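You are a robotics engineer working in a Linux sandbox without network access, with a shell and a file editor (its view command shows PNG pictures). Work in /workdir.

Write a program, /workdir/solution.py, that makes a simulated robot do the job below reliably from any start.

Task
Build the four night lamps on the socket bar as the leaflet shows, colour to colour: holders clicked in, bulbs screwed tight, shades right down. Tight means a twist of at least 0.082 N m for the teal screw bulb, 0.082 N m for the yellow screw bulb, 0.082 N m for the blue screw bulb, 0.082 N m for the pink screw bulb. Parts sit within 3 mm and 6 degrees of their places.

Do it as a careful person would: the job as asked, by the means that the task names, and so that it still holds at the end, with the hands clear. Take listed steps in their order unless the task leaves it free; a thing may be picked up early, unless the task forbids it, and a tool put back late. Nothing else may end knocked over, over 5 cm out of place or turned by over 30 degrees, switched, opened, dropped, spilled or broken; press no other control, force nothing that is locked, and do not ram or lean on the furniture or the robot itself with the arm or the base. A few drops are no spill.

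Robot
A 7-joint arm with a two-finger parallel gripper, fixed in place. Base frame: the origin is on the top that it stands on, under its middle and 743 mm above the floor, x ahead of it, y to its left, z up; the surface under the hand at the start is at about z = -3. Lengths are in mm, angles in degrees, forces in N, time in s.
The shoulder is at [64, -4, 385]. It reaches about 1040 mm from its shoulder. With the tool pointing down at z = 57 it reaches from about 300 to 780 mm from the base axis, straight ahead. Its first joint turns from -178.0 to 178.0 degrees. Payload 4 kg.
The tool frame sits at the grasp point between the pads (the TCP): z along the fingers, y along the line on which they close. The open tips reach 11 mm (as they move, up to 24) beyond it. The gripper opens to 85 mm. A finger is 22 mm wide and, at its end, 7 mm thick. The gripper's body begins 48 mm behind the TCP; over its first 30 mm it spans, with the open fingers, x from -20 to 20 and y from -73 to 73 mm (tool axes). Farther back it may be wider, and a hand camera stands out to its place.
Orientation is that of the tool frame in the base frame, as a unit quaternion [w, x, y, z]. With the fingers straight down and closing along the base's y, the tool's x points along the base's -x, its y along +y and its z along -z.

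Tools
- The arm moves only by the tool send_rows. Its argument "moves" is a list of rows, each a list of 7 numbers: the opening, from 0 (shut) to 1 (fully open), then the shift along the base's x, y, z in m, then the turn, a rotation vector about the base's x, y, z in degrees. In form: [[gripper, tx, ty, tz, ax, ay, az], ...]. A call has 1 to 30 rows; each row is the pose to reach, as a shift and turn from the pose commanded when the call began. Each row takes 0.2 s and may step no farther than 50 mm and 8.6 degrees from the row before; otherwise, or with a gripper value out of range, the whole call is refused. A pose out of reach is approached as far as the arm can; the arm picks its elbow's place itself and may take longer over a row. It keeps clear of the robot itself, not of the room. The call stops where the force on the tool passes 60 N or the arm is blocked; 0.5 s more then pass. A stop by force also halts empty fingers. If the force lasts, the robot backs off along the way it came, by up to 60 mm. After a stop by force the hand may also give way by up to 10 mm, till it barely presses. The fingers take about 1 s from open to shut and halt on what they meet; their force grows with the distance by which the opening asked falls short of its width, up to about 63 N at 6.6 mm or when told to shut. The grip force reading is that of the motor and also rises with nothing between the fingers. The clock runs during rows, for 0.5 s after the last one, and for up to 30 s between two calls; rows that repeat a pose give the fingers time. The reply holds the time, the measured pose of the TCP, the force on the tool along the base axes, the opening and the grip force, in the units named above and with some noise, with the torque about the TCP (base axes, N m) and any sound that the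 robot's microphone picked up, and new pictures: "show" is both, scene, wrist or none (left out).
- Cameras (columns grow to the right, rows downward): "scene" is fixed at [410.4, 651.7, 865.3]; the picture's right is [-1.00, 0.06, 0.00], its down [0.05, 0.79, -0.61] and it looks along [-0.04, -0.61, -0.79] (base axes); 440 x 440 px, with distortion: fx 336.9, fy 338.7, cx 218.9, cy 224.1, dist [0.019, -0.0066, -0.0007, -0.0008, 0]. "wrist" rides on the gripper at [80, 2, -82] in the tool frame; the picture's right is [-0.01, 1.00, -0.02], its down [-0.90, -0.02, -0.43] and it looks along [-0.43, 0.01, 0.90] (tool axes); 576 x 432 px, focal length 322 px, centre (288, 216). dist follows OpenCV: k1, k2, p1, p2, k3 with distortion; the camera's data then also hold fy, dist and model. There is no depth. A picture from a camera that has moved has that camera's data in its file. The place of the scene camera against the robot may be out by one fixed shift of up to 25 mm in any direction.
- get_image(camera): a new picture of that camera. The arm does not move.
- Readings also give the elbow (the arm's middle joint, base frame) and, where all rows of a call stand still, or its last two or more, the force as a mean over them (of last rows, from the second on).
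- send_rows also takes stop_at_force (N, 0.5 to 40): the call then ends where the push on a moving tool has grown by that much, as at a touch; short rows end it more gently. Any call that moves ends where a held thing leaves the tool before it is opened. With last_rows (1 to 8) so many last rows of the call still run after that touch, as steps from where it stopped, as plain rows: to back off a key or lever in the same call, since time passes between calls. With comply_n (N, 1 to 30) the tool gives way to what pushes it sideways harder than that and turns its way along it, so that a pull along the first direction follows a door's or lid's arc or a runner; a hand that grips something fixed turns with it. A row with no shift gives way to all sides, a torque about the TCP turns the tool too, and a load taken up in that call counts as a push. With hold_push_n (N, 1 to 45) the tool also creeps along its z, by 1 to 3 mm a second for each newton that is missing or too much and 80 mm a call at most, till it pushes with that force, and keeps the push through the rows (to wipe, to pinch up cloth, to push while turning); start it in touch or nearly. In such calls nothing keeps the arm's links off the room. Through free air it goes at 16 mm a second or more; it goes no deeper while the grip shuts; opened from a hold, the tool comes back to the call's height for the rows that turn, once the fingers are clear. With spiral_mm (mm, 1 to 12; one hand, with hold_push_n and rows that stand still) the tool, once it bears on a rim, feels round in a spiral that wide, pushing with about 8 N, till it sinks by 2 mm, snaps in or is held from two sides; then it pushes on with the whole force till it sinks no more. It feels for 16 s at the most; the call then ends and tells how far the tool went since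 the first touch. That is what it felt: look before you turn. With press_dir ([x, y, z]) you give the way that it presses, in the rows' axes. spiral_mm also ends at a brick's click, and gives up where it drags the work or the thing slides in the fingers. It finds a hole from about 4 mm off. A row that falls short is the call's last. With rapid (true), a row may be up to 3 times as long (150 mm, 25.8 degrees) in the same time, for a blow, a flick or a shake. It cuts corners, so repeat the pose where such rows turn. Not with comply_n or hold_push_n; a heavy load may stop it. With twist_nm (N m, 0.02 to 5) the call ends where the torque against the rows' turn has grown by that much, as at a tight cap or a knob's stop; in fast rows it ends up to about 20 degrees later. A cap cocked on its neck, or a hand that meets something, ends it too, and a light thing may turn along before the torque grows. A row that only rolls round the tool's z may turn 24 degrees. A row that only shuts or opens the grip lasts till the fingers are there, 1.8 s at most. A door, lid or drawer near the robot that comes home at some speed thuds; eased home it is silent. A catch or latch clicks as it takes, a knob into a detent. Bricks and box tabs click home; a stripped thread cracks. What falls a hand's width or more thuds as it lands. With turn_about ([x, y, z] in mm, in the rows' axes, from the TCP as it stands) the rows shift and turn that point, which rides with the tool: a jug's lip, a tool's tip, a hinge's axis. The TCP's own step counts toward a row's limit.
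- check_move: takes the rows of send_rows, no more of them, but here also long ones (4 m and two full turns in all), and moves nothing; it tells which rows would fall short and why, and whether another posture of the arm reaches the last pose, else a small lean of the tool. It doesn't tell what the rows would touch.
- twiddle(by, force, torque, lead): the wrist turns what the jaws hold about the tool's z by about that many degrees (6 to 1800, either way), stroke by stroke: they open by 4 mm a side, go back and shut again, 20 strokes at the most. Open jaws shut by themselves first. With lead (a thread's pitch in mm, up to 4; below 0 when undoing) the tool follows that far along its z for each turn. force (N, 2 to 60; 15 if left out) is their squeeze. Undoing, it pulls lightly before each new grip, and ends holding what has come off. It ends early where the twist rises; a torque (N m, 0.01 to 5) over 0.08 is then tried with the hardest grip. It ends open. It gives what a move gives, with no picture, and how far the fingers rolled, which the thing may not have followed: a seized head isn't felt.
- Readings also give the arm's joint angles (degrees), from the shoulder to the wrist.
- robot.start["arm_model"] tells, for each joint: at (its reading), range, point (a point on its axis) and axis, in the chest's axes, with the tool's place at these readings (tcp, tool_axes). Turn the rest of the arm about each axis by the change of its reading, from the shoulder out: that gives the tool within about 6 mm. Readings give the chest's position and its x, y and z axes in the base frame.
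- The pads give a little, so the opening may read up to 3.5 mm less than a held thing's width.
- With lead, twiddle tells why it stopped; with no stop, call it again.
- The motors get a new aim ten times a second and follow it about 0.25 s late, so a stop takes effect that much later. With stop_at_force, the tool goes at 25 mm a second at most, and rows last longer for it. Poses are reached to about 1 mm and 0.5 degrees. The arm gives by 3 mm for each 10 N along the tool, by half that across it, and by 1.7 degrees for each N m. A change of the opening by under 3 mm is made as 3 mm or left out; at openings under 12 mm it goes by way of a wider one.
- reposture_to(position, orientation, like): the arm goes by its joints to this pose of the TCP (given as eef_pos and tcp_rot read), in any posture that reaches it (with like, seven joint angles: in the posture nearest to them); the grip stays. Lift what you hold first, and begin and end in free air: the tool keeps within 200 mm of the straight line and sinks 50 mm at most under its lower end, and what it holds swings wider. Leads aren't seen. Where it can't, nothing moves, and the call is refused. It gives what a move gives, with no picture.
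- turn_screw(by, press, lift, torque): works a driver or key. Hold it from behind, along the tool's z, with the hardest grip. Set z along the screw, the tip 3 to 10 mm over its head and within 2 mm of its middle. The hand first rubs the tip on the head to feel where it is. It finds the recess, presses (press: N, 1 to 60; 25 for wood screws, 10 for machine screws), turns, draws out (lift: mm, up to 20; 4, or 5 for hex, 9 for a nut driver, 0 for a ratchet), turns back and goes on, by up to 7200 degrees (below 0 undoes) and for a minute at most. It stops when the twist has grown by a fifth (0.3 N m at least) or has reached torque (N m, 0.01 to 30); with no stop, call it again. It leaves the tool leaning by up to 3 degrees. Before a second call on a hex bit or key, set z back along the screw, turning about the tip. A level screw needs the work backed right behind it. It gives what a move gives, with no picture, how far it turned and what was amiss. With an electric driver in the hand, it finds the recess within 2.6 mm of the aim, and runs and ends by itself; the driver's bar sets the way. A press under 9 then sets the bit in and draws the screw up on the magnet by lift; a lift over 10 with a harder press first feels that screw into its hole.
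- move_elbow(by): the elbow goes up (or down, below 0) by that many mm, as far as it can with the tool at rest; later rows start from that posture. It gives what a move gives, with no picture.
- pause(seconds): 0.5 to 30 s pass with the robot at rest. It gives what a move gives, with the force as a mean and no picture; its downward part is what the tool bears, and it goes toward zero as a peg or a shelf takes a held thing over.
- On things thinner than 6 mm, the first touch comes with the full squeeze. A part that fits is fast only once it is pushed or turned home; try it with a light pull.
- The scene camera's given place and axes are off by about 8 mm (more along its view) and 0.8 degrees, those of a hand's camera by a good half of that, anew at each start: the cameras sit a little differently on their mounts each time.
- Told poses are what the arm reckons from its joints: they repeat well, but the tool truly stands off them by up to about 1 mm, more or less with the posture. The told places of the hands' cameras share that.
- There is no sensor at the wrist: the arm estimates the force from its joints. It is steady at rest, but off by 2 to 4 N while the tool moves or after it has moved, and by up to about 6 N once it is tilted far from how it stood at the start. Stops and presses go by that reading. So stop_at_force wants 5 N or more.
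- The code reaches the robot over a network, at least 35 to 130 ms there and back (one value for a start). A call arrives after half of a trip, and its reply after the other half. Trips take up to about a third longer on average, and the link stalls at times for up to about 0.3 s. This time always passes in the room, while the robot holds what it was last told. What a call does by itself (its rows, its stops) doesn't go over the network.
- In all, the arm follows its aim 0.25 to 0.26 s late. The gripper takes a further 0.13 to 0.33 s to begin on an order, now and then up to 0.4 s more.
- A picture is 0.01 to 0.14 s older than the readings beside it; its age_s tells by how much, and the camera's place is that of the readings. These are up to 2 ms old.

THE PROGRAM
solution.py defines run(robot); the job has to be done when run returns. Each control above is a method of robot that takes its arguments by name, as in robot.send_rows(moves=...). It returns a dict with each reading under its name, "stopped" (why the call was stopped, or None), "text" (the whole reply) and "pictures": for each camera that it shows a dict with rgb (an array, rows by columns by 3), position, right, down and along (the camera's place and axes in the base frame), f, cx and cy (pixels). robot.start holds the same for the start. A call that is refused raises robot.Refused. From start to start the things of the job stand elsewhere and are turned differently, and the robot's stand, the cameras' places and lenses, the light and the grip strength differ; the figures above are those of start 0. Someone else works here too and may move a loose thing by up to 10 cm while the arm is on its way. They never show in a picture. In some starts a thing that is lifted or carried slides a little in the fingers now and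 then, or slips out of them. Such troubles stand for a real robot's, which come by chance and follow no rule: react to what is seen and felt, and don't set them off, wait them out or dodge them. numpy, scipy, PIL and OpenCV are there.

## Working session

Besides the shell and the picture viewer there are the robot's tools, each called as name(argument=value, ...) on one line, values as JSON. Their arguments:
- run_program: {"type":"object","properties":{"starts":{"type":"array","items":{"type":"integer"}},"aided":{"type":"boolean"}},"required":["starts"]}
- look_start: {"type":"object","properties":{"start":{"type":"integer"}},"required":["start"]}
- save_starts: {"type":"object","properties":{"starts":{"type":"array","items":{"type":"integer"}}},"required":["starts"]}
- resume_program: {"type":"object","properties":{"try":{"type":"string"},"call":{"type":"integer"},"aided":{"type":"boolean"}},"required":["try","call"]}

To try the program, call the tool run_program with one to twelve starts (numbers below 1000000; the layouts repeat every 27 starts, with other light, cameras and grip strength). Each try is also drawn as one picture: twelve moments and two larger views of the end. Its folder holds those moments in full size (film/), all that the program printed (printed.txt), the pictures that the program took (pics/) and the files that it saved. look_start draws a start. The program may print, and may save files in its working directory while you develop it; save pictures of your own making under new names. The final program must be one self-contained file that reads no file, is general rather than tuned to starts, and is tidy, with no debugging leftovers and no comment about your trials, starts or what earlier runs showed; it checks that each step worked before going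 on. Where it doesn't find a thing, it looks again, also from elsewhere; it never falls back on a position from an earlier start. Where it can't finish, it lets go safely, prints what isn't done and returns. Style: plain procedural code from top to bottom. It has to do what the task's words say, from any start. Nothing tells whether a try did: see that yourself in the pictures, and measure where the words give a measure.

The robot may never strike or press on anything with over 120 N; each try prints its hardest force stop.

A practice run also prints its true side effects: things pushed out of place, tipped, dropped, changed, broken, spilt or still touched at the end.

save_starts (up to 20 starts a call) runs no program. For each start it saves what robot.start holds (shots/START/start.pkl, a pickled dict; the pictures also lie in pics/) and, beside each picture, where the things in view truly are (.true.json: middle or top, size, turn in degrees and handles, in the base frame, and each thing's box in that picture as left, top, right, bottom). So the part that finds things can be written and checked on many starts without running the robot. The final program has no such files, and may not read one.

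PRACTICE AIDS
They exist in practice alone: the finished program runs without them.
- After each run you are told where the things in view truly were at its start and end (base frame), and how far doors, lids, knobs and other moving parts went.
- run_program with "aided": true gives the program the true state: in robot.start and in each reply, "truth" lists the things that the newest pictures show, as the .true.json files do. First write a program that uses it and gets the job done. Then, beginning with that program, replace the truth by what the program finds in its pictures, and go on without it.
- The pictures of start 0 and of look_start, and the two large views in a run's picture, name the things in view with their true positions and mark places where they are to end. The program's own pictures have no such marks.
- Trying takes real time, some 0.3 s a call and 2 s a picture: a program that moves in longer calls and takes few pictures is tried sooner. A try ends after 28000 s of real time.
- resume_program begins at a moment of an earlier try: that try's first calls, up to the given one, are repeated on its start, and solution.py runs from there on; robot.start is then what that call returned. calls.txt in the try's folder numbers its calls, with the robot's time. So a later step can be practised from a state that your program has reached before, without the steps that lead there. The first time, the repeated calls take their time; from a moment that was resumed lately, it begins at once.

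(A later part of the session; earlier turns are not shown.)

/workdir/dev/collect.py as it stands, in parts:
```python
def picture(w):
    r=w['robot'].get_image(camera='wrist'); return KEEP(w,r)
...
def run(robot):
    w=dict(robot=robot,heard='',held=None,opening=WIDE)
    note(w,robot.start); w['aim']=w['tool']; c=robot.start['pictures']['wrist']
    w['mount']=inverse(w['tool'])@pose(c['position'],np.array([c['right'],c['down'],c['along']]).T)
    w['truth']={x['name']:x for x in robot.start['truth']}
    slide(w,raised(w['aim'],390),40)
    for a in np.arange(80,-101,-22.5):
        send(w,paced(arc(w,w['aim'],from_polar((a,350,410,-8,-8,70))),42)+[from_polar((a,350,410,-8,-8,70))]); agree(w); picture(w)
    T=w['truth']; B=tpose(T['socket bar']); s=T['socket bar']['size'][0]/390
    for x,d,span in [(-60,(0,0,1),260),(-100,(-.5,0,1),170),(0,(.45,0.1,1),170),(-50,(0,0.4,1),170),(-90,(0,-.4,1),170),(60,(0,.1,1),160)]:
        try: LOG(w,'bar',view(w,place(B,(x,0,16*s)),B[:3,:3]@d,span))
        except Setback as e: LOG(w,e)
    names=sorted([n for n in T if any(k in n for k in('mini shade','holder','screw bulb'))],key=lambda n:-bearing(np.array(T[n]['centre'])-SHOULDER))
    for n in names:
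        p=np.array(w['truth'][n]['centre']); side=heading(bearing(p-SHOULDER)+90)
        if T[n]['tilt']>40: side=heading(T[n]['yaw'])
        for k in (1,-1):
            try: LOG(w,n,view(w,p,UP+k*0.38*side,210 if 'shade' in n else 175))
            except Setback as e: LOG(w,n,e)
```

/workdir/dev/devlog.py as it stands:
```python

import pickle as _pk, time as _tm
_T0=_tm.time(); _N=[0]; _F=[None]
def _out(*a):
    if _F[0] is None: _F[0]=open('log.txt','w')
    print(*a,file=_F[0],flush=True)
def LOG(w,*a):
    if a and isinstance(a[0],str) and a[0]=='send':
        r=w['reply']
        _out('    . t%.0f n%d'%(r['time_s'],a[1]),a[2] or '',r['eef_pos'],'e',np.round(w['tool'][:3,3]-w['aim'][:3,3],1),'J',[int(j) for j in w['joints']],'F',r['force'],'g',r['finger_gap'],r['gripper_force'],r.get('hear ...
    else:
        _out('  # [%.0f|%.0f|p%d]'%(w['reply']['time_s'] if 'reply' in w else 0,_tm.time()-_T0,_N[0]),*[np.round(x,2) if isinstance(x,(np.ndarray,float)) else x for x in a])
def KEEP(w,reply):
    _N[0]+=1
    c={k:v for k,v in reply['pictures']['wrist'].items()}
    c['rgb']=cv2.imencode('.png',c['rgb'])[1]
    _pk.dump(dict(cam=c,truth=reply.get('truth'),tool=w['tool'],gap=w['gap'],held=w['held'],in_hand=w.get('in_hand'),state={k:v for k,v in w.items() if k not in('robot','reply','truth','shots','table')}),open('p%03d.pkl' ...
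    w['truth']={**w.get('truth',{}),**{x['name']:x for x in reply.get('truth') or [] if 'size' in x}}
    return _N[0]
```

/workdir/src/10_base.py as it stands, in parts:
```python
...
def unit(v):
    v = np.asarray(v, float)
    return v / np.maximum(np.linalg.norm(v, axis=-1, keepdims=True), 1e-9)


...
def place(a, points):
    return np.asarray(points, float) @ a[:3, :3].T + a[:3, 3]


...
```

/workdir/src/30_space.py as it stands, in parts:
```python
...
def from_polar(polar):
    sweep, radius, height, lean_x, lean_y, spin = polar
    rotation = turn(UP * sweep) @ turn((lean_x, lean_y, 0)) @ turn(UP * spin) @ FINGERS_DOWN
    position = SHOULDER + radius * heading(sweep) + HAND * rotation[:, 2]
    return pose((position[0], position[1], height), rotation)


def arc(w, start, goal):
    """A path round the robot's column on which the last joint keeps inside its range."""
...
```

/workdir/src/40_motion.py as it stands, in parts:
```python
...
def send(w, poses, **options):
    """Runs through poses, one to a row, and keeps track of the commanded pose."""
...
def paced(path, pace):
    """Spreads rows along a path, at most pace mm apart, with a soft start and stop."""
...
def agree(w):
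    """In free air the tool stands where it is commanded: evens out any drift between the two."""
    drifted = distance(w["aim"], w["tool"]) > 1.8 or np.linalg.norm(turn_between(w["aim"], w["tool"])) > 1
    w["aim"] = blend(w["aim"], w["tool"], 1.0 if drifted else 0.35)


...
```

View /workdir/view/a.png

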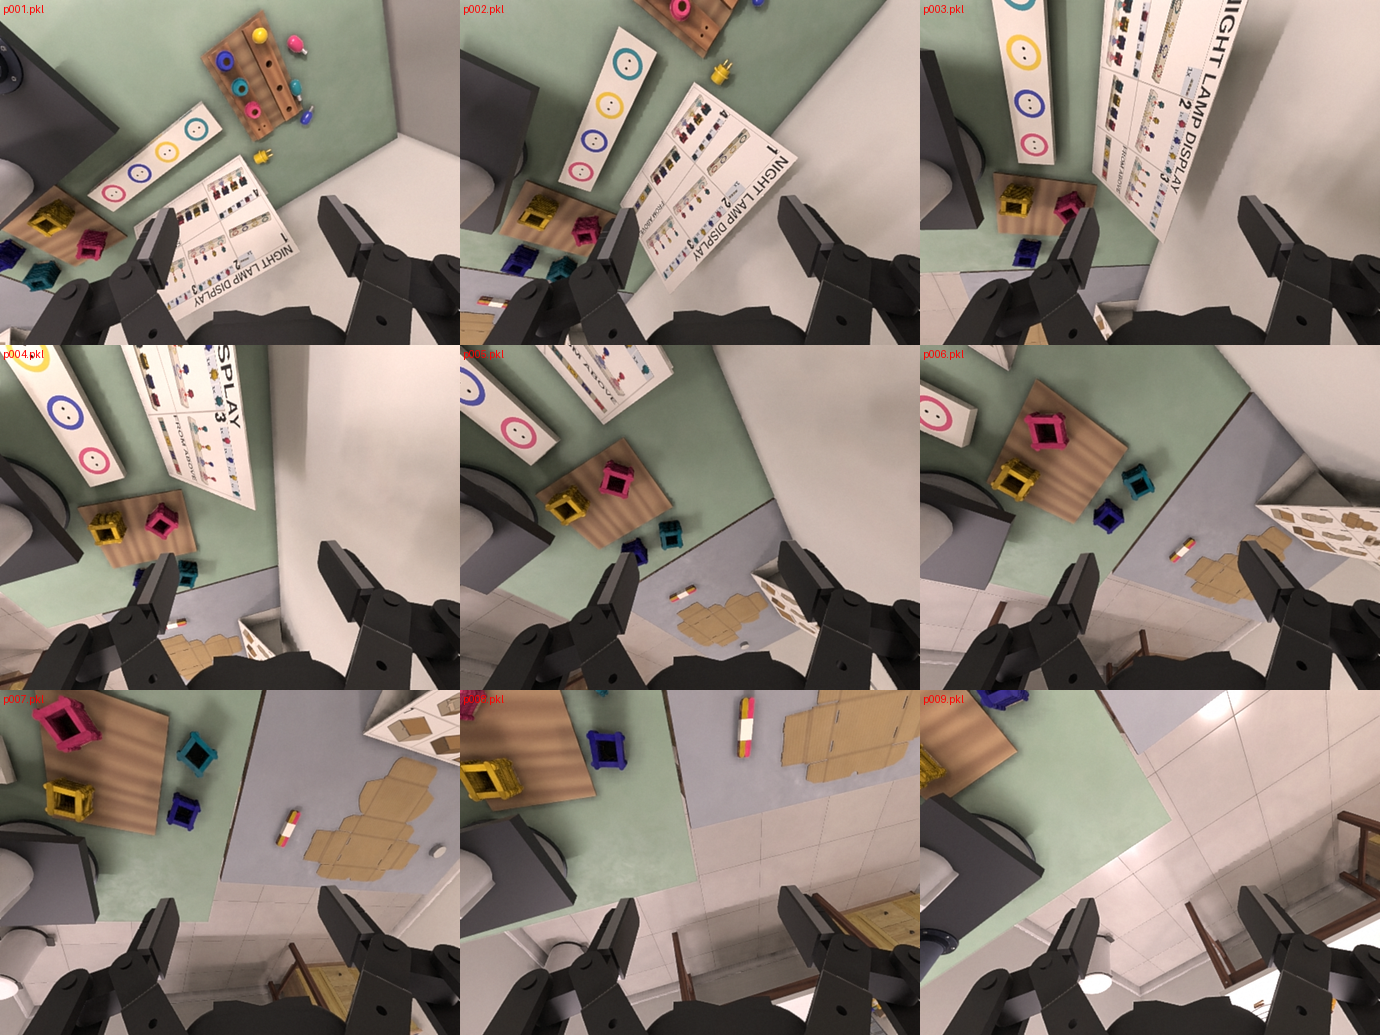

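View /workdir/view/b.png

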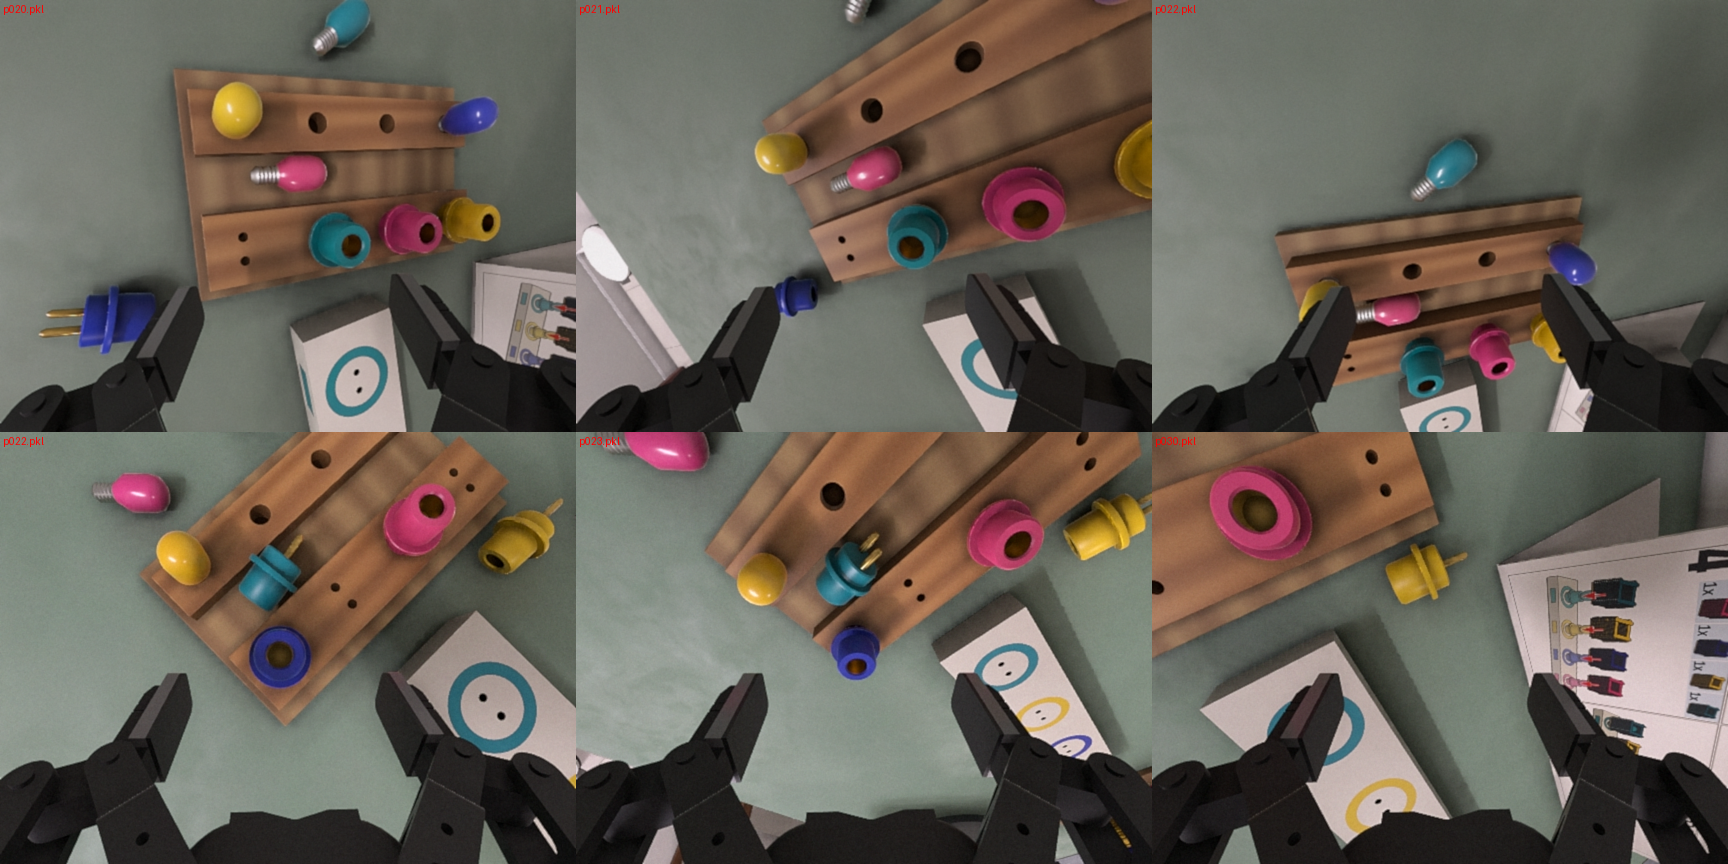

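```bash
cd /workdir; python3 - <<'E'
s=open('dev/collect.py').read()
s=s.replace("for x in robot.start['truth']}","for x in robot.start['truth'] if 'size' in x}")
a=s.index("    for a in np.arange(80"); b=s.index("    T=w['truth']")
s=s[:a]+"""    for a,sp in [(70,-50),(45,-30),(50,15),(78,55),(56,70),(34,70),(12,70),(-10,70),(-32,70),(-54,70),(-76,70)]:
        g=from_polar((a,350,410,10*np.sin(np.radians(sp)),-8-10*np.cos(np.radians(sp)),sp))
        send(w,paced(arc(w,w['aim'],g),42)+[g]); agree(w); picture(w)
"""+s[b:]
open('dev/collect.py','w').write(s)
E
cat src/10_base.py dev/devlog.py src/30_space.py src/40_motion.py dev/collect.py > solution.py; python3 -c "
import solution as s,numpy as np
for sp in (0,70,-50):
    t=s.from_polar((0,350,410,10*np.sin(np.radians(sp)),-8-10*np.cos(np.radians(sp)),sp)); print(t[:3,3].round(),s.place(t,(80,0,-82)).round(),(t[:3,:3]@s.unit((-.25,0,1))).round(2))
"
```

```text
[506.   0. 410.] [556.   0. 513.] [ 0.07  0.   -1.  ]
[471.  50. 410.] [480. 111. 507.] [ 0.11 -0.07 -0.99]
[487. -41. 410.] [515. -90. 510.] [ 0.09  0.05 -0.99]
```

run_program(starts=[31,32,36,39,42,45,46,47,48,50,51,52], aided=true)

```text
start 31: the program ran to its end; ended at 126 s after 113 calls; force stops 0; side effects: none; picture: runs/011_start31/film.png
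truly, at the start (base frame, mm): socket bar middle [355.0, 151.0, 16.0], turned -121.0 degrees; teal mini shade middle [270.0, -251.0, 42.0], turned 83.0 degrees; yellow mini shade middle [192.0, -90.0, 42.0], turned -125.0 degrees; blue mini shade middle [82.0, -268.0, 35.0], turned -175.0 degrees; pink mini shade middle [296.0, -142.0, 42.0], turned 52.0 degrees; teal plug-in holder middle [489.0, 379.0, 38.0], turned -121.0 degrees; teal screw bulb middle [592.0, 464.0, 22.0], turned -132.0 degrees; yellow plug-in holder middle [603.0, 311.0, 38.0], turned -116.0 degrees; yellow screw bulb middle [479.0, 491.0, 39.0], turned 21.0 degrees; blue plug-in holder middle [364.0, 450.0, 20.0], turned 26.0 degrees; blue screw bulb middle [647.0, 451.0, 14.0], turned 159.0 degrees; pink plug-in holder middle [546.0, 345.0, 38.0], turned -121.0 degrees; pink screw bulb middle [536.0, 457.0, 39.0], turned 61.0 degrees; night lamp leaflet middle [571.0, 11.0, 124.0], turned -121.0 degrees; bulb board middle [541.0, 401.0, 13.0], turned -121.0 degrees
truly, at the end (base frame, mm): socket bar middle [355.0, 151.0, 16.0], turned -121.0 degrees; teal mini shade middle [270.0, -251.0, 42.0], turned 83.0 degrees; yellow mini shade middle [192.0, -90.0, 42.0], turned -125.0 degrees; blue mini shade middle [82.0, -268.0, 35.0], turned -175.0 degrees; pink mini shade middle [296.0, -142.0, 42.0], turned 52.0 degrees; teal plug-in holder middle [489.0, 379.0, 38.0], turned -121.0 degrees; teal screw bulb middle [592.0, 464.0, 22.0], turned -132.0 degrees; yellow plug-in holder middle [603.0, 311.0, 38.0], turned -116.0 degrees; yellow screw bulb middle [479.0, 491.0, 39.0], turned 21.0 degrees; blue plug-in holder middle [364.0, 450.0, 20.0], turned 26.0 degrees; blue screw bulb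 middle [647.0, 451.0, 14.0], turned 159.0 degrees; pink plug-in holder middle [546.0, 345.0, 38.0], turned -121.0 degrees; pink screw bulb middle [536.0, 457.0, 39.0], turned 61.0 degrees; shade board middle [214.0, -169.0, 3.0], turned -121.0 degrees; stick bundle middle [-63.0, -514.0, 7.0], turned 143.0 degrees
truly, parts that move: brown mailer left inner wall turns from 90 (shut) to 0 (open) degrees: 0 at the start, 0 to 0 on the way, 0 at the end

start 32: the program ran to its end; ended at 112 s after 114 calls; force stops 0; side effects: none; picture: runs/011_start32/film.png
truly, at the start (base frame, mm): socket bar middle [345.0, 72.0, 15.0], turned -121.0 degrees; teal mini shade middle [212.0, -398.0, 36.0], turned 119.0 degrees; yellow mini shade middle [161.0, -159.0, 40.0], turned -125.0 degrees; blue mini shade middle [38.0, -362.0, 31.0], turned -94.0 degrees; pink mini shade middle [326.0, -183.0, 37.0], turned -26.0 degrees; teal plug-in holder middle [472.0, 299.0, 36.0], turned -121.0 degrees; teal screw bulb middle [613.0, 402.0, 12.0], turned 66.0 degrees; yellow plug-in holder middle [668.0, 207.0, 20.0], turned 34.0 degrees; yellow screw bulb middle [463.0, 404.0, 36.0], turned -74.0 degrees; blue plug-in holder middle [419.0, 332.0, 36.0], turned -121.0 degrees; blue screw bulb middle [677.0, 273.0, 12.0], turned 7.0 degrees; pink plug-in holder middle [526.0, 267.0, 36.0], turned -121.0 degrees; pink screw bulb middle [551.0, 426.0, 12.0], turned -94.0 degrees; bulb board middle [521.0, 319.0, 13.0], turned -121.0 degrees; night lamp leaflet middle [564.0, -70.0, 130.0], turned -121.0 degrees
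truly, at the end (base frame, mm): socket bar middle [345.0, 72.0, 15.0], turned -121.0 degrees; teal mini shade middle [212.0, -398.0, 36.0], turned 119.0 degrees; yellow mini shade middle [161.0, -159.0, 40.0], turned -125.0 degrees; blue mini shade middle [38.0, -362.0, 31.0], turned -94.0 degrees; pink mini shade middle [326.0, -183.0, 37.0], turned -26.0 degrees; teal plug-in holder middle [472.0, 299.0, 36.0], turned -121.0 degrees; teal screw bulb middle [613.0, 402.0, 12.0], turned 66.0 degrees; yellow plug-in holder middle [668.0, 207.0, 20.0], turned 34.0 degrees; yellow screw bulb middle [463.0, 404.0, 36.0], turned -74.0 degrees; blue plug-in holder middle [419.0, 332.0, 36.0], turned -121.0 degrees; blue screw bulb middle [677.0, 273.0, 12.0], turned 7.0 degrees; pink plug-in holder middle [526.0, 267.0, 36.0], turned -121.0 degrees; pink screw bulb middle [551.0, 426.0, 12.0], turned -94.0 degrees; shade board middle [186.0, -232.0, 3.0], turned -121.0 degrees; brown mailer left inner wall middle [-187.0, -676.0, 1.0], turned to 0.0 degrees (shut 90.0, open 0.0)
truly, parts that move: brown mailer left inner wall turns from 90 (shut) to 0 (open) degrees: 0 at the start, 0 to 0 on the way, 0 at the end

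start 36: the program ran to its end; ended at 110 s after 113 calls; force stops 0; side effects: none; picture: runs/011_start36/film.png
truly, at the start (base frame, mm): socket bar middle [345.0, 204.0, 12.0], turned -92.0 degrees; yellow mini shade middle [245.0, -80.0, 37.0], turned -102.0 degrees; blue mini shade middle [154.0, -279.0, 28.0], turned 113.0 degrees; pink mini shade middle [397.0, -77.0, 37.0], turned -14.0 degrees; teal plug-in holder middle [356.0, 461.0, 32.0], turned -98.0 degrees; teal screw bulb middle [417.0, 603.0, 9.0], turned -175.0 degrees; yellow plug-in holder middle [476.0, 444.0, 32.0], turned 82.0 degrees; yellow screw bulb middle [308.0, 551.0, 33.0], turned 9.0 degrees; blue plug-in holder middle [201.0, 493.0, 14.0], turned -97.0 degrees; blue screw bulb middle [475.0, 559.0, 18.0], turned -85.0 degrees; pink plug-in holder middle [416.0, 453.0, 32.0], turned -98.0 degrees; pink screw bulb middle [364.0, 641.0, 9.0], turned -163.0 degrees; night lamp leaflet middle [596.0, 173.0, 138.0], turned -100.0 degrees; bulb board middle [392.0, 497.0, 10.0], turned -98.0 degrees
truly, at the end (base frame, mm): socket bar middle [345.0, 204.0, 12.0], turned -92.0 degrees; teal mini shade middle [347.0, -240.0, 37.0], turned 57.0 degrees; yellow mini shade middle [245.0, -80.0, 37.0], turned -102.0 degrees; blue mini shade middle [154.0, -279.0, 28.0], turned 113.0 degrees; pink mini shade middle [397.0, -77.0, 37.0], turned -14.0 degrees; teal plug-in holder middle [356.0, 461.0, 32.0], turned -98.0 degrees; teal screw bulb middle [417.0, 603.0, 9.0], turned -175.0 degrees; yellow plug-in holder middle [476.0, 444.0, 32.0], turned 82.0 degrees; yellow screw bulb middle [308.0, 551.0, 33.0], turned 9.0 degrees; blue plug-in holder middle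 [201.0, 493.0, 14.0], turned -97.0 degrees; blue screw bulb middle [475.0, 559.0, 18.0], turned -85.0 degrees; pink plug-in holder middle [416.0, 453.0, 32.0], turned -98.0 degrees; pink screw bulb middle [364.0, 641.0, 9.0], turned -163.0 degrees; shade board middle [300.0, -141.0, 2.0], turned -98.0 degrees; stick bundle middle [191.0, -580.0, 5.0], turned -14.0 degrees

start 39: the program ran to its end; ended at 124 s after 117 calls; force stops 0; side effects: none; picture: runs/011_start39/film.png
truly, at the start (base frame, mm): socket bar middle [295.0, 133.0, 12.0], turned -100.0 degrees; teal mini shade middle [309.0, -161.0, 35.0], turned 141.0 degrees; yellow mini shade middle [197.0, -158.0, 35.0], turned -106.0 degrees; blue mini shade middle [8.0, -304.0, 27.0], turned 151.0 degrees; pink mini shade middle [294.0, -313.0, 35.0], turned -149.0 degrees; teal plug-in holder middle [335.0, 377.0, 31.0], turned -102.0 degrees; teal screw bulb middle [414.0, 400.0, 17.0], turned -110.0 degrees; yellow plug-in holder middle [452.0, 290.0, 16.0], turned 85.0 degrees; yellow screw bulb middle [294.0, 464.0, 31.0], turned 50.0 degrees; blue plug-in holder middle [278.0, 388.0, 31.0], turned -102.0 degrees; blue screw bulb middle [498.0, 468.0, 11.0], turned 13.0 degrees; pink plug-in holder middle [391.0, 365.0, 31.0], turned -102.0 degrees; pink screw bulb middle [376.0, 505.0, 9.0], turned 142.0 degrees; bulb board middle [370.0, 409.0, 10.0], turned -102.0 degrees
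truly, at the end (base frame, mm): socket bar middle [295.0, 133.0, 12.0], turned -100.0 degrees; teal mini shade middle [309.0, -161.0, 35.0], turned 141.0 degrees; yellow mini shade middle [197.0, -158.0, 35.0], turned -106.0 degrees; blue mini shade middle [8.0, -304.0, 27.0], turned 151.0 degrees; pink mini shade middle [294.0, -313.0, 35.0], turned -149.0 degrees; teal plug-in holder middle [335.0, 377.0, 31.0], turned -102.0 degrees; yellow plug-in holder middle [452.0, 290.0, 16.0], turned 85.0 degrees; yellow screw bulb middle [294.0, 464.0, 31.0], turned 50.0 degrees; blue plug-in holder middle [278.0, 388.0, 31.0], turned -102.0 degrees; pink screw bulb middle [376.0, 505.0, 9.0], turned 142.0 degrees; shade board middle [240.0, -223.0, 1.0], turned -102.0 degrees; stick bundle middle [105.0, -655.0, 5.0], turned -18.0 degrees

start 42: the program ran to its end; ended at 111 s after 113 calls; force stops 0; side effects: none; picture: runs/011_start42/film.png
truly, at the start (base frame, mm): socket bar middle [376.0, -89.0, 9.0], turned -147.0 degrees; teal mini shade middle [-11.0, -313.0, 33.0], turned -152.0 degrees; yellow mini shade middle [93.0, -246.0, 33.0], turned -147.0 degrees; blue mini shade middle [87.0, -438.0, 33.0], turned -6.0 degrees; pink mini shade middle [244.0, -290.0, 24.0], turned -78.0 degrees; teal plug-in holder middle [577.0, 70.0, 29.0], turned -147.0 degrees; teal screw bulb middle [769.0, 84.0, 6.0], turned 160.0 degrees; yellow plug-in holder middle [678.0, -93.0, 11.0], turned 42.0 degrees; yellow screw bulb middle [613.0, 167.0, 29.0], turned 158.0 degrees; blue plug-in holder middle [543.0, 121.0, 29.0], turned -147.0 degrees; blue screw bulb middle [799.0, 8.0, 6.0], turned 4.0 degrees; pink plug-in holder middle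 [610.0, 19.0, 29.0], turned -147.0 degrees; pink screw bulb middle [671.0, 147.0, 15.0], turned 175.0 degrees; night lamp leaflet middle [503.0, -314.0, 129.0], turned -147.0 degrees
truly, at the end (base frame, mm): socket bar middle [376.0, -89.0, 9.0], turned -147.0 degrees; teal mini shade middle [-11.0, -313.0, 33.0], turned -152.0 degrees; yellow mini shade middle [93.0, -246.0, 33.0], turned -147.0 degrees; blue mini shade middle [87.0, -438.0, 33.0], turned -6.0 degrees; pink mini shade middle [244.0, -290.0, 24.0], turned -78.0 degrees; teal plug-in holder middle [577.0, 70.0, 29.0], turned -147.0 degrees; teal screw bulb middle [769.0, 84.0, 6.0], turned 160.0 degrees; yellow plug-in holder middle [678.0, -93.0, 11.0], turned 42.0 degrees; yellow screw bulb middle [613.0, 167.0, 29.0], turned 158.0 degrees; blue plug-in holder middle [543.0, 121.0, 29.0], turned -147.0 degrees; blue screw bulb middle [799.0, 8.0, 6.0], turned 4.0 degrees; pink plug-in holder middle [610.0, 19.0, 29.0], turned -147.0 degrees; pink screw bulb middle [671.0, 147.0, 15.0], turned 175.0 degrees; shade board middle [85.0, -325.0, -3.0], turned -143.0 degrees

start 45: the program ran to its end; ended at 129 s after 113 calls; force stops 0; side effects: none; picture: runs/011_start45/film.png
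truly, at the start (base frame, mm): socket bar middle [328.0, 209.0, 11.0], turned -101.0 degrees; teal mini shade middle [488.0, -207.0, 26.0], turned -170.0 degrees; yellow mini shade middle [241.0, -98.0, 35.0], turned -109.0 degrees; blue mini shade middle [234.0, -265.0, 32.0], turned 72.0 degrees; pink mini shade middle [350.0, -224.0, 35.0], turned -178.0 degrees; teal plug-in holder middle [382.0, 463.0, 30.0], turned -104.0 degrees; teal screw bulb middle [477.0, 580.0, 7.0], turned 48.0 degrees; yellow plug-in holder middle [547.0, 391.0, 15.0], turned 50.0 degrees; yellow screw bulb middle [344.0, 555.0, 31.0], turned 110.0 degrees; blue plug-in holder middle [325.0, 477.0, 30.0], turned -104.0 degrees; blue screw bulb middle [556.0, 593.0, 7.0], turned 68.0 degrees; pink plug-in holder middle [440.0, 449.0, 30.0], turned -104.0 degrees; pink screw bulb middle [411.0, 603.0, 7.0], turned -177.0 degrees; night lamp leaflet middle [579.0, 136.0, 132.0], turned -104.0 degrees; bulb board middle [421.0, 495.0, 8.0], turned -104.0 degrees
truly, at the end (base frame, mm): socket bar middle [328.0, 209.0, 11.0], turned -101.0 degrees; teal mini shade middle [488.0, -207.0, 26.0], turned -170.0 degrees; yellow mini shade middle [241.0, -98.0, 35.0], turned -109.0 degrees; blue mini shade middle [234.0, -265.0, 32.0], turned 72.0 degrees; pink mini shade middle [350.0, -224.0, 35.0], turned -178.0 degrees; teal plug-in holder middle [382.0, 463.0, 30.0], turned -104.0 degrees; teal screw bulb middle [477.0, 580.0, 7.0], turned 48.0 degrees; yellow plug-in holder middle [547.0, 391.0, 15.0], turned 50.0 degrees; yellow screw bulb middle [344.0, 555.0, 31.0], turned 110.0 degrees; blue plug-in holder middle [325.0, 477.0, 30.0], turned -104.0 degrees; blue screw bulb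 middle [556.0, 593.0, 7.0], turned 68.0 degrees; pink screw bulb middle [411.0, 603.0, 7.0], turned -177.0 degrees; shade board middle [286.0, -161.0, 0.0], turned -105.0 degrees; stick bundle middle [113.0, -557.0, 4.0], turned -20.0 degrees

start 46: the program ran to its end; ended at 113 s after 113 calls; force stops 0; side effects: none; picture: runs/011_start46/film.png
truly, at the start (base frame, mm): socket bar middle [366.0, -20.0, 12.0], turned -133.0 degrees; teal mini shade middle [136.0, -407.0, 38.0], turned 60.0 degrees; yellow mini shade middle [157.0, -242.0, 38.0], turned -135.0 degrees; blue mini shade middle [81.0, -327.0, 38.0], turned 146.0 degrees; pink mini shade middle [290.0, -344.0, 38.0], turned -66.0 degrees; teal plug-in holder middle [544.0, 176.0, 34.0], turned -133.0 degrees; teal screw bulb middle [681.0, 272.0, 8.0], turned 70.0 degrees; yellow plug-in holder middle [593.0, 14.0, 16.0], turned -112.0 degrees; yellow screw bulb middle [557.0, 288.0, 34.0], turned -82.0 degrees; blue plug-in holder middle [440.0, 291.0, 16.0], turned -99.0 degrees; blue screw bulb middle [724.0, 230.0, 8.0], turned 59.0 degrees; pink plug-in holder middle [593.0, 130.0, 34.0], turned -133.0 degrees; pink screw bulb middle [606.0, 242.0, 34.0], turned 32.0 degrees; bulb board middle [599.0, 186.0, 9.0], turned -133.0 degrees
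truly, at the end (base frame, mm): socket bar middle [366.0, -20.0, 12.0], turned -133.0 degrees; teal mini shade middle [136.0, -407.0, 38.0], turned 60.0 degrees; yellow mini shade middle [157.0, -242.0, 38.0], turned -135.0 degrees; blue mini shade middle [81.0, -327.0, 38.0], turned 146.0 degrees; pink mini shade middle [290.0, -344.0, 38.0], turned -66.0 degrees; yellow plug-in holder middle [593.0, 14.0, 16.0], turned -112.0 degrees; blue plug-in holder middle [440.0, 291.0, 16.0], turned -99.0 degrees; shade board middle [165.0, -320.0, -1.0], turned -131.0 degrees; stick bundle middle [-180.0, -585.0, 7.0], turned -49.0 degrees

start 47: the program ran to its end; ended at 123 s after 114 calls; force stops 0; side effects: none; picture: runs/011_start47/film.png
truly, at the start (base frame, mm): socket bar middle [294.0, 50.0, 14.0], turned -83.0 degrees; teal mini shade middle [508.0, -306.0, 29.0], turned -26.0 degrees; yellow mini shade middle [243.0, -253.0, 39.0], turned -93.0 degrees; blue mini shade middle [123.0, -360.0, 29.0], turned -23.0 degrees; pink mini shade middle [386.0, -226.0, 39.0], turned 103.0 degrees; teal plug-in holder middle [264.0, 302.0, 33.0], turned -89.0 degrees; teal screw bulb middle [323.0, 384.0, 34.0], turned 175.0 degrees; yellow plug-in holder middle [477.0, 359.0, 18.0], turned -27.0 degrees; yellow screw bulb middle [203.0, 383.0, 34.0], turned -114.0 degrees; blue plug-in holder middle [204.0, 301.0, 33.0], turned -89.0 degrees; blue screw bulb middle [354.0, 485.0, 11.0], turned 142.0 degrees; pink plug-in holder middle [324.0, 302.0, 33.0], turned -89.0 degrees; pink screw bulb middle [289.0, 463.0, 11.0], turned 32.0 degrees; bulb board middle [293.0, 343.0, 11.0], turned -89.0 degrees; night lamp leaflet middle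 [544.0, 28.0, 132.0], turned -87.0 degrees
truly, at the end (base frame, mm): socket bar middle [294.0, 50.0, 14.0], turned -83.0 degrees; teal mini shade middle [508.0, -306.0, 29.0], turned -26.0 degrees; yellow mini shade middle [243.0, -253.0, 39.0], turned -93.0 degrees; blue mini shade middle [123.0, -360.0, 29.0], turned -23.0 degrees; pink mini shade middle [386.0, -226.0, 39.0], turned 103.0 degrees; teal screw bulb middle [323.0, 384.0, 34.0], turned 175.0 degrees; yellow plug-in holder middle [477.0, 359.0, 18.0], turned -27.0 degrees; pink plug-in holder middle [324.0, 302.0, 33.0], turned -89.0 degrees; shade board middle [299.0, -302.0, 3.0], turned -89.0 degrees

start 48: the program ran to its end; ended at 121 s after 113 calls; force stops 0; side effects: none; picture: runs/011_start48/film.png
truly, at the start (base frame, mm): socket bar middle [308.0, -147.0, 6.0], turned -150.0 degrees; teal mini shade middle [-17.0, -568.0, 22.0], turned -50.0 degrees; yellow mini shade middle [35.0, -263.0, 32.0], turned -152.0 degrees; blue mini shade middle [53.0, -398.0, 32.0], turned -149.0 degrees; pink mini shade middle [-52.0, -324.0, 32.0], turned -85.0 degrees; teal plug-in holder middle [529.0, 4.0, 27.0], turned -147.0 degrees; teal screw bulb middle [634.0, -2.0, 28.0], turned -37.0 degrees; yellow plug-in holder middle [509.0, -194.0, 8.0], turned -112.0 degrees; yellow screw bulb middle [565.0, 103.0, 28.0], turned -25.0 degrees; blue plug-in holder middle [446.0, 140.0, 11.0], turned 80.0 degrees; blue screw bulb middle [646.0, -83.0, 12.0], turned 36.0 degrees; pink plug-in holder middle [563.0, -49.0, 27.0], turned -147.0 degrees; pink screw bulb middle [600.0, 50.0, 28.0], turned -53.0 degrees; bulb board middle [582.0, 1.0, 4.0], turned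 -147.0 degrees; night lamp leaflet middle [414.0, -386.0, 123.0], turned -152.0 degrees
truly, at the end (base frame, mm): socket bar middle [308.0, -147.0, 6.0], turned -150.0 degrees; teal mini shade middle [-17.0, -568.0, 22.0], turned -50.0 degrees; yellow mini shade middle [35.0, -263.0, 32.0], turned -152.0 degrees; blue mini shade middle [53.0, -398.0, 32.0], turned -149.0 degrees; pink mini shade middle [-52.0, -324.0, 32.0], turned -85.0 degrees; teal plug-in holder middle [529.0, 4.0, 27.0], turned -147.0 degrees; teal screw bulb middle [634.0, -2.0, 28.0], turned -37.0 degrees; yellow screw bulb middle [565.0, 103.0, 28.0], turned -25.0 degrees; blue plug-in holder middle [446.0, 140.0, 11.0], turned 80.0 degrees; blue screw bulb middle [646.0, -83.0, 12.0], turned 36.0 degrees; pink plug-in holder middle [563.0, -49.0, 27.0], turned -147.0 degrees; pink screw bulb middle [600.0, 50.0, 28.0], turned -53.0 degrees; shade board middle [23.0, -338.0, -5.0], turned -148.0 degrees

start 50: the program ran to its end; ended at 114 s after 113 calls; force stops 0; side effects: none; picture: runs/011_start50/film.png
truly, at the start (base frame, mm): socket bar middle [331.0, 62.0, 8.0], turned -140.0 degrees; teal mini shade middle [172.0, -345.0, 33.0], turned -81.0 degrees; yellow mini shade middle [160.0, -171.0, 33.0], turned -131.0 degrees; blue mini shade middle [102.0, -260.0, 33.0], turned 45.0 degrees; pink mini shade middle [276.0, -277.0, 33.0], turned -112.0 degrees; teal plug-in holder middle [485.0, 291.0, 28.0], turned -126.0 degrees; teal screw bulb middle [614.0, 376.0, 5.0], turned 141.0 degrees; yellow plug-in holder middle [663.0, 161.0, 12.0], turned -4.0 degrees; yellow screw bulb middle [484.0, 396.0, 29.0], turned -107.0 degrees; blue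 plug-in holder middle [435.0, 327.0, 28.0], turned -126.0 degrees; blue screw bulb middle [718.0, 284.0, 5.0], turned 105.0 degrees; pink plug-in holder middle [536.0, 254.0, 28.0], turned -126.0 degrees; pink screw bulb middle [622.0, 473.0, 5.0], turned 62.0 degrees; bulb board middle [535.0, 307.0, 5.0], turned -126.0 degrees
truly, at the end (base frame, mm): socket bar middle [331.0, 62.0, 8.0], turned -140.0 degrees; teal mini shade middle [172.0, -345.0, 33.0], turned -81.0 degrees; yellow mini shade middle [160.0, -171.0, 33.0], turned -131.0 degrees; blue mini shade middle [102.0, -260.0, 33.0], turned 45.0 degrees; pink mini shade middle [276.0, -277.0, 33.0], turned -112.0 degrees; yellow plug-in holder middle [663.0, 161.0, 12.0], turned -4.0 degrees; blue screw bulb middle [718.0, 284.0, 5.0], turned 105.0 degrees; shade board middle [173.0, -243.0, -4.0], turned -127.0 degrees; stick bundle middle [-143.0, -554.0, 0.0], turned -42.0 degrees

start 51: the program ran to its end; ended at 116 s after 118 calls; force stops 0; side effects: none; picture: runs/011_start51/film.png
truly, at the start (base frame, mm): socket bar middle [263.0, 246.0, 8.0], turned -97.0 degrees; teal mini shade middle [316.0, -167.0, 34.0], turned -108.0 degrees; yellow mini shade middle [186.0, -28.0, 34.0], turned -103.0 degrees; blue mini shade middle [276.0, -294.0, 25.0], turned -11.0 degrees; pink mini shade middle [300.0, -32.0, 34.0], turned 86.0 degrees; teal plug-in holder middle [300.0, 506.0, 29.0], turned -99.0 degrees; teal screw bulb middle [377.0, 581.0, 30.0], turned -163.0 degrees; yellow plug-in holder middle [488.0, 471.0, 13.0], turned 147.0 degrees; yellow screw bulb middle [251.0, 601.0, 30.0], turned 174.0 degrees; blue plug-in holder middle [238.0, 516.0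, 29.0], turned -99.0 degrees; blue screw bulb middle [497.0, 545.0, 5.0], turned -85.0 degrees; pink plug-in holder middle [363.0, 496.0, 29.0], turned -99.0 degrees; pink screw bulb middle [375.0, 703.0, 5.0], turned -125.0 degrees; bulb board middle [339.0, 543.0, 6.0], turned -99.0 degrees
truly, at the end (base frame, mm): socket bar middle [263.0, 246.0, 8.0], turned -97.0 degrees; teal mini shade middle [316.0, -167.0, 34.0], turned -108.0 degrees; yellow mini shade middle [186.0, -28.0, 34.0], turned -103.0 degrees; blue mini shade middle [276.0, -294.0, 25.0], turned -11.0 degrees; pink mini shade middle [300.0, -32.0, 34.0], turned 86.0 degrees; teal plug-in holder middle [300.0, 506.0, 29.0], turned -99.0 degrees; teal screw bulb middle [377.0, 581.0, 30.0], turned -163.0 degrees; yellow screw bulb middle [251.0, 601.0, 30.0], turned 174.0 degrees; blue plug-in holder middle [238.0, 516.0, 29.0], turned -99.0 degrees; pink plug-in holder middle [363.0, 496.0, 29.0], turned -99.0 degrees; pink screw bulb middle [375.0, 703.0, 5.0], turned -125.0 degrees; shade board middle [235.0, -94.0, -4.0], turned -99.0 degrees; stick bundle middle [119.0, -531.0, 0.0], turned -15.0 degrees
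truly, parts that move: brown mailer left inner wall turns from 90 (shut) to 0 (open) degrees: 0 at the start, 0 to 0 on the way, 0 at the end; brown mailer left wall top turns from 90 (shut) to 0 (open) degrees: 0 at the start, 0 to 0 on the way, 0 at the end

start 52: the program ran to its end; ended at 139 s after 115 calls; force stops 0; side effects: none; picture: runs/011_start52/film.png
truly, at the start (base frame, mm): socket bar middle [172.0, 271.0, 9.0], turned -86.0 degrees; teal mini shade middle [330.0, -12.0, 35.0], turned 109.0 degrees; yellow mini shade middle [199.0, -31.0, 35.0], turned -83.0 degrees; blue mini shade middle [165.0, -238.0, 28.0], turned -168.0 degrees; pink mini shade middle [335.0, -102.0, 35.0], turned 91.0 degrees; teal plug-in holder middle [110.0, 530.0, 30.0], turned -81.0 degrees; teal screw bulb middle [148.0, 754.0, 6.0], turned -98.0 degrees; yellow plug-in holder middle [293.0, 568.0, 13.0], turned 25.0 degrees; yellow screw bulb middle [32.0, 607.0, 31.0], turned -113.0 degrees; blue plug-in holder middle [46.0, 519.0, 30.0], turned -81.0 degrees; blue screw bulb middle [286.0, 665.0, 5.0], turned -47.0 degrees; pink plug-in holder middle [175.0, 540.0, 30.0], turned -81.0 degrees; pink screw bulb middle [65.0, 684.0, 6.0], turned -114.0 degrees
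truly, at the end (base frame, mm): socket bar middle [172.0, 271.0, 9.0], turned -86.0 degrees; teal mini shade middle [330.0, -12.0, 35.0], turned 109.0 degrees; yellow mini shade middle [199.0, -31.0, 35.0], turned -83.0 degrees; blue mini shade middle [165.0, -238.0, 28.0], turned -168.0 degrees; pink mini shade middle [335.0, -102.0, 35.0], turned 91.0 degrees; teal plug-in holder middle [110.0, 530.0, 30.0], turned -81.0 degrees; teal screw bulb middle [148.0, 754.0, 6.0], turned -98.0 degrees; yellow plug-in holder middle [293.0, 568.0, 13.0], turned 25.0 degrees; yellow screw bulb middle [32.0, 607.0, 31.0], turned -113.0 degrees; blue plug-in holder middle [46.0, 519.0, 30.0], turned -81.0 degrees; blue screw bulb middle [286.0, 665.0, 5.0], turned -47.0 degrees; pink plug-in holder middle [175.0, 540.0, 30.0], turned -81.0 degrees; pink screw bulb middle [65.0, 684.0, 6.0], turned -114.0 degrees; shade board middle [269.0, -74.0, -3.0], turned -79.0 degrees
```

```bash
cd /workdir; cat > dev/data.py <<'E'
import pickle,glob,cv2,numpy as np,re,os
RUNS=sorted(glob.glob('/workdir/runs/011_*'))
def load(run,i):
    d=pickle.load(open(f'{run}/p{i:03d}.pkl','rb')); d['cam']['rgb']=cv2.imdecode(d['cam']['rgb'],1); return d
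def npics(run): return len(glob.glob(run+'/p[0-9]*.pkl'))
def alltruth(run):
    T={}
    for i in range(1,npics(run)+1):
        d=pickle.load(open(f'{run}/p{i:03d}.pkl','rb'))
        T.update({x['name']:x for x in d['truth'] if 'size' in x})
    return T
def index(run):
    f=run+'/log.txt' if os.path.exists(run+'/log.txt') else run+'/printed.txt'
    I={}
    for l in open(f):
        m=re.match(r'  # \[.*?\] ([a-z \-]+) (\d+)$',l.strip('\n'))
        if m: I.setdefault(m[1],[]).append(int(m[2]))
    return I
def proj(c,p):
    v=np.array(p)-c['position']; z=v@c['along']; return c['cx']+c['f']*(v@c['right'])/z,c['cy']+c['f']*(v@c['down'])/z,z
E
cat > /tmp/c.py <<'E'
import sys; sys.path.insert(0,'dev')
from data import *
from PIL import Image
names=[c+' '+k for k in['plug-in holder','screw bulb','mini shade'] for c in['teal','yellow','blue','pink']]
M=Image.new('RGB',(130*12,130*12))
H=np.zeros((12,256,360))
for r,run in enumerate(RUNS):
    T=alltruth(run); I=index(run)
    for k,n in enumerate(names):
        if n not in I: continue
        d=load(run,I[n][r%2 if len(I[n])>1 else 0]); c=d['cam']; x,y,z=proj(c,T[n]['centre']); h=int((62 if 'shade' in n else 40)*c['f']/z)
        M.paste(Image.fromarray(c['rgb']).crop((int(x)-h,int(y)-h,int(x)+h,int(y)+h)).resize((130,130),Image.LANCZOS),(130*k,130*r))
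        hsv=cv2.cvtColor(cv2.GaussianBlur(c['rgb'].astype('float32')/255,(0,0),0.8),cv2.COLOR_RGB2HSV).reshape(-1,3); hsv=hsv[hsv[:,2]>0.2]
        H[r]+=np.histogram2d(1-hsv[:,1],hsv[:,0],(256,360),((0,1),(0,360)))[0]
M.save('view/a.png')
G=np.log1p(H)/np.log(3000); G=(np.clip(G,0,1)*255).astype('uint8'); G=np.array([cv2.applyColorMap(g,cv2.COLORMAP_INFERNO) for g in G]); G[:,::64]=90; G[:,:,::60]=90; G[:,0]=255; G[:,:,0]=255
cv2.imwrite('view/b.png',np.vstack([np.hstack(G[i*4:i*4+4]) for i in range(3)]))
E
python3 /tmp/c.py
```

```text
(no output)
```

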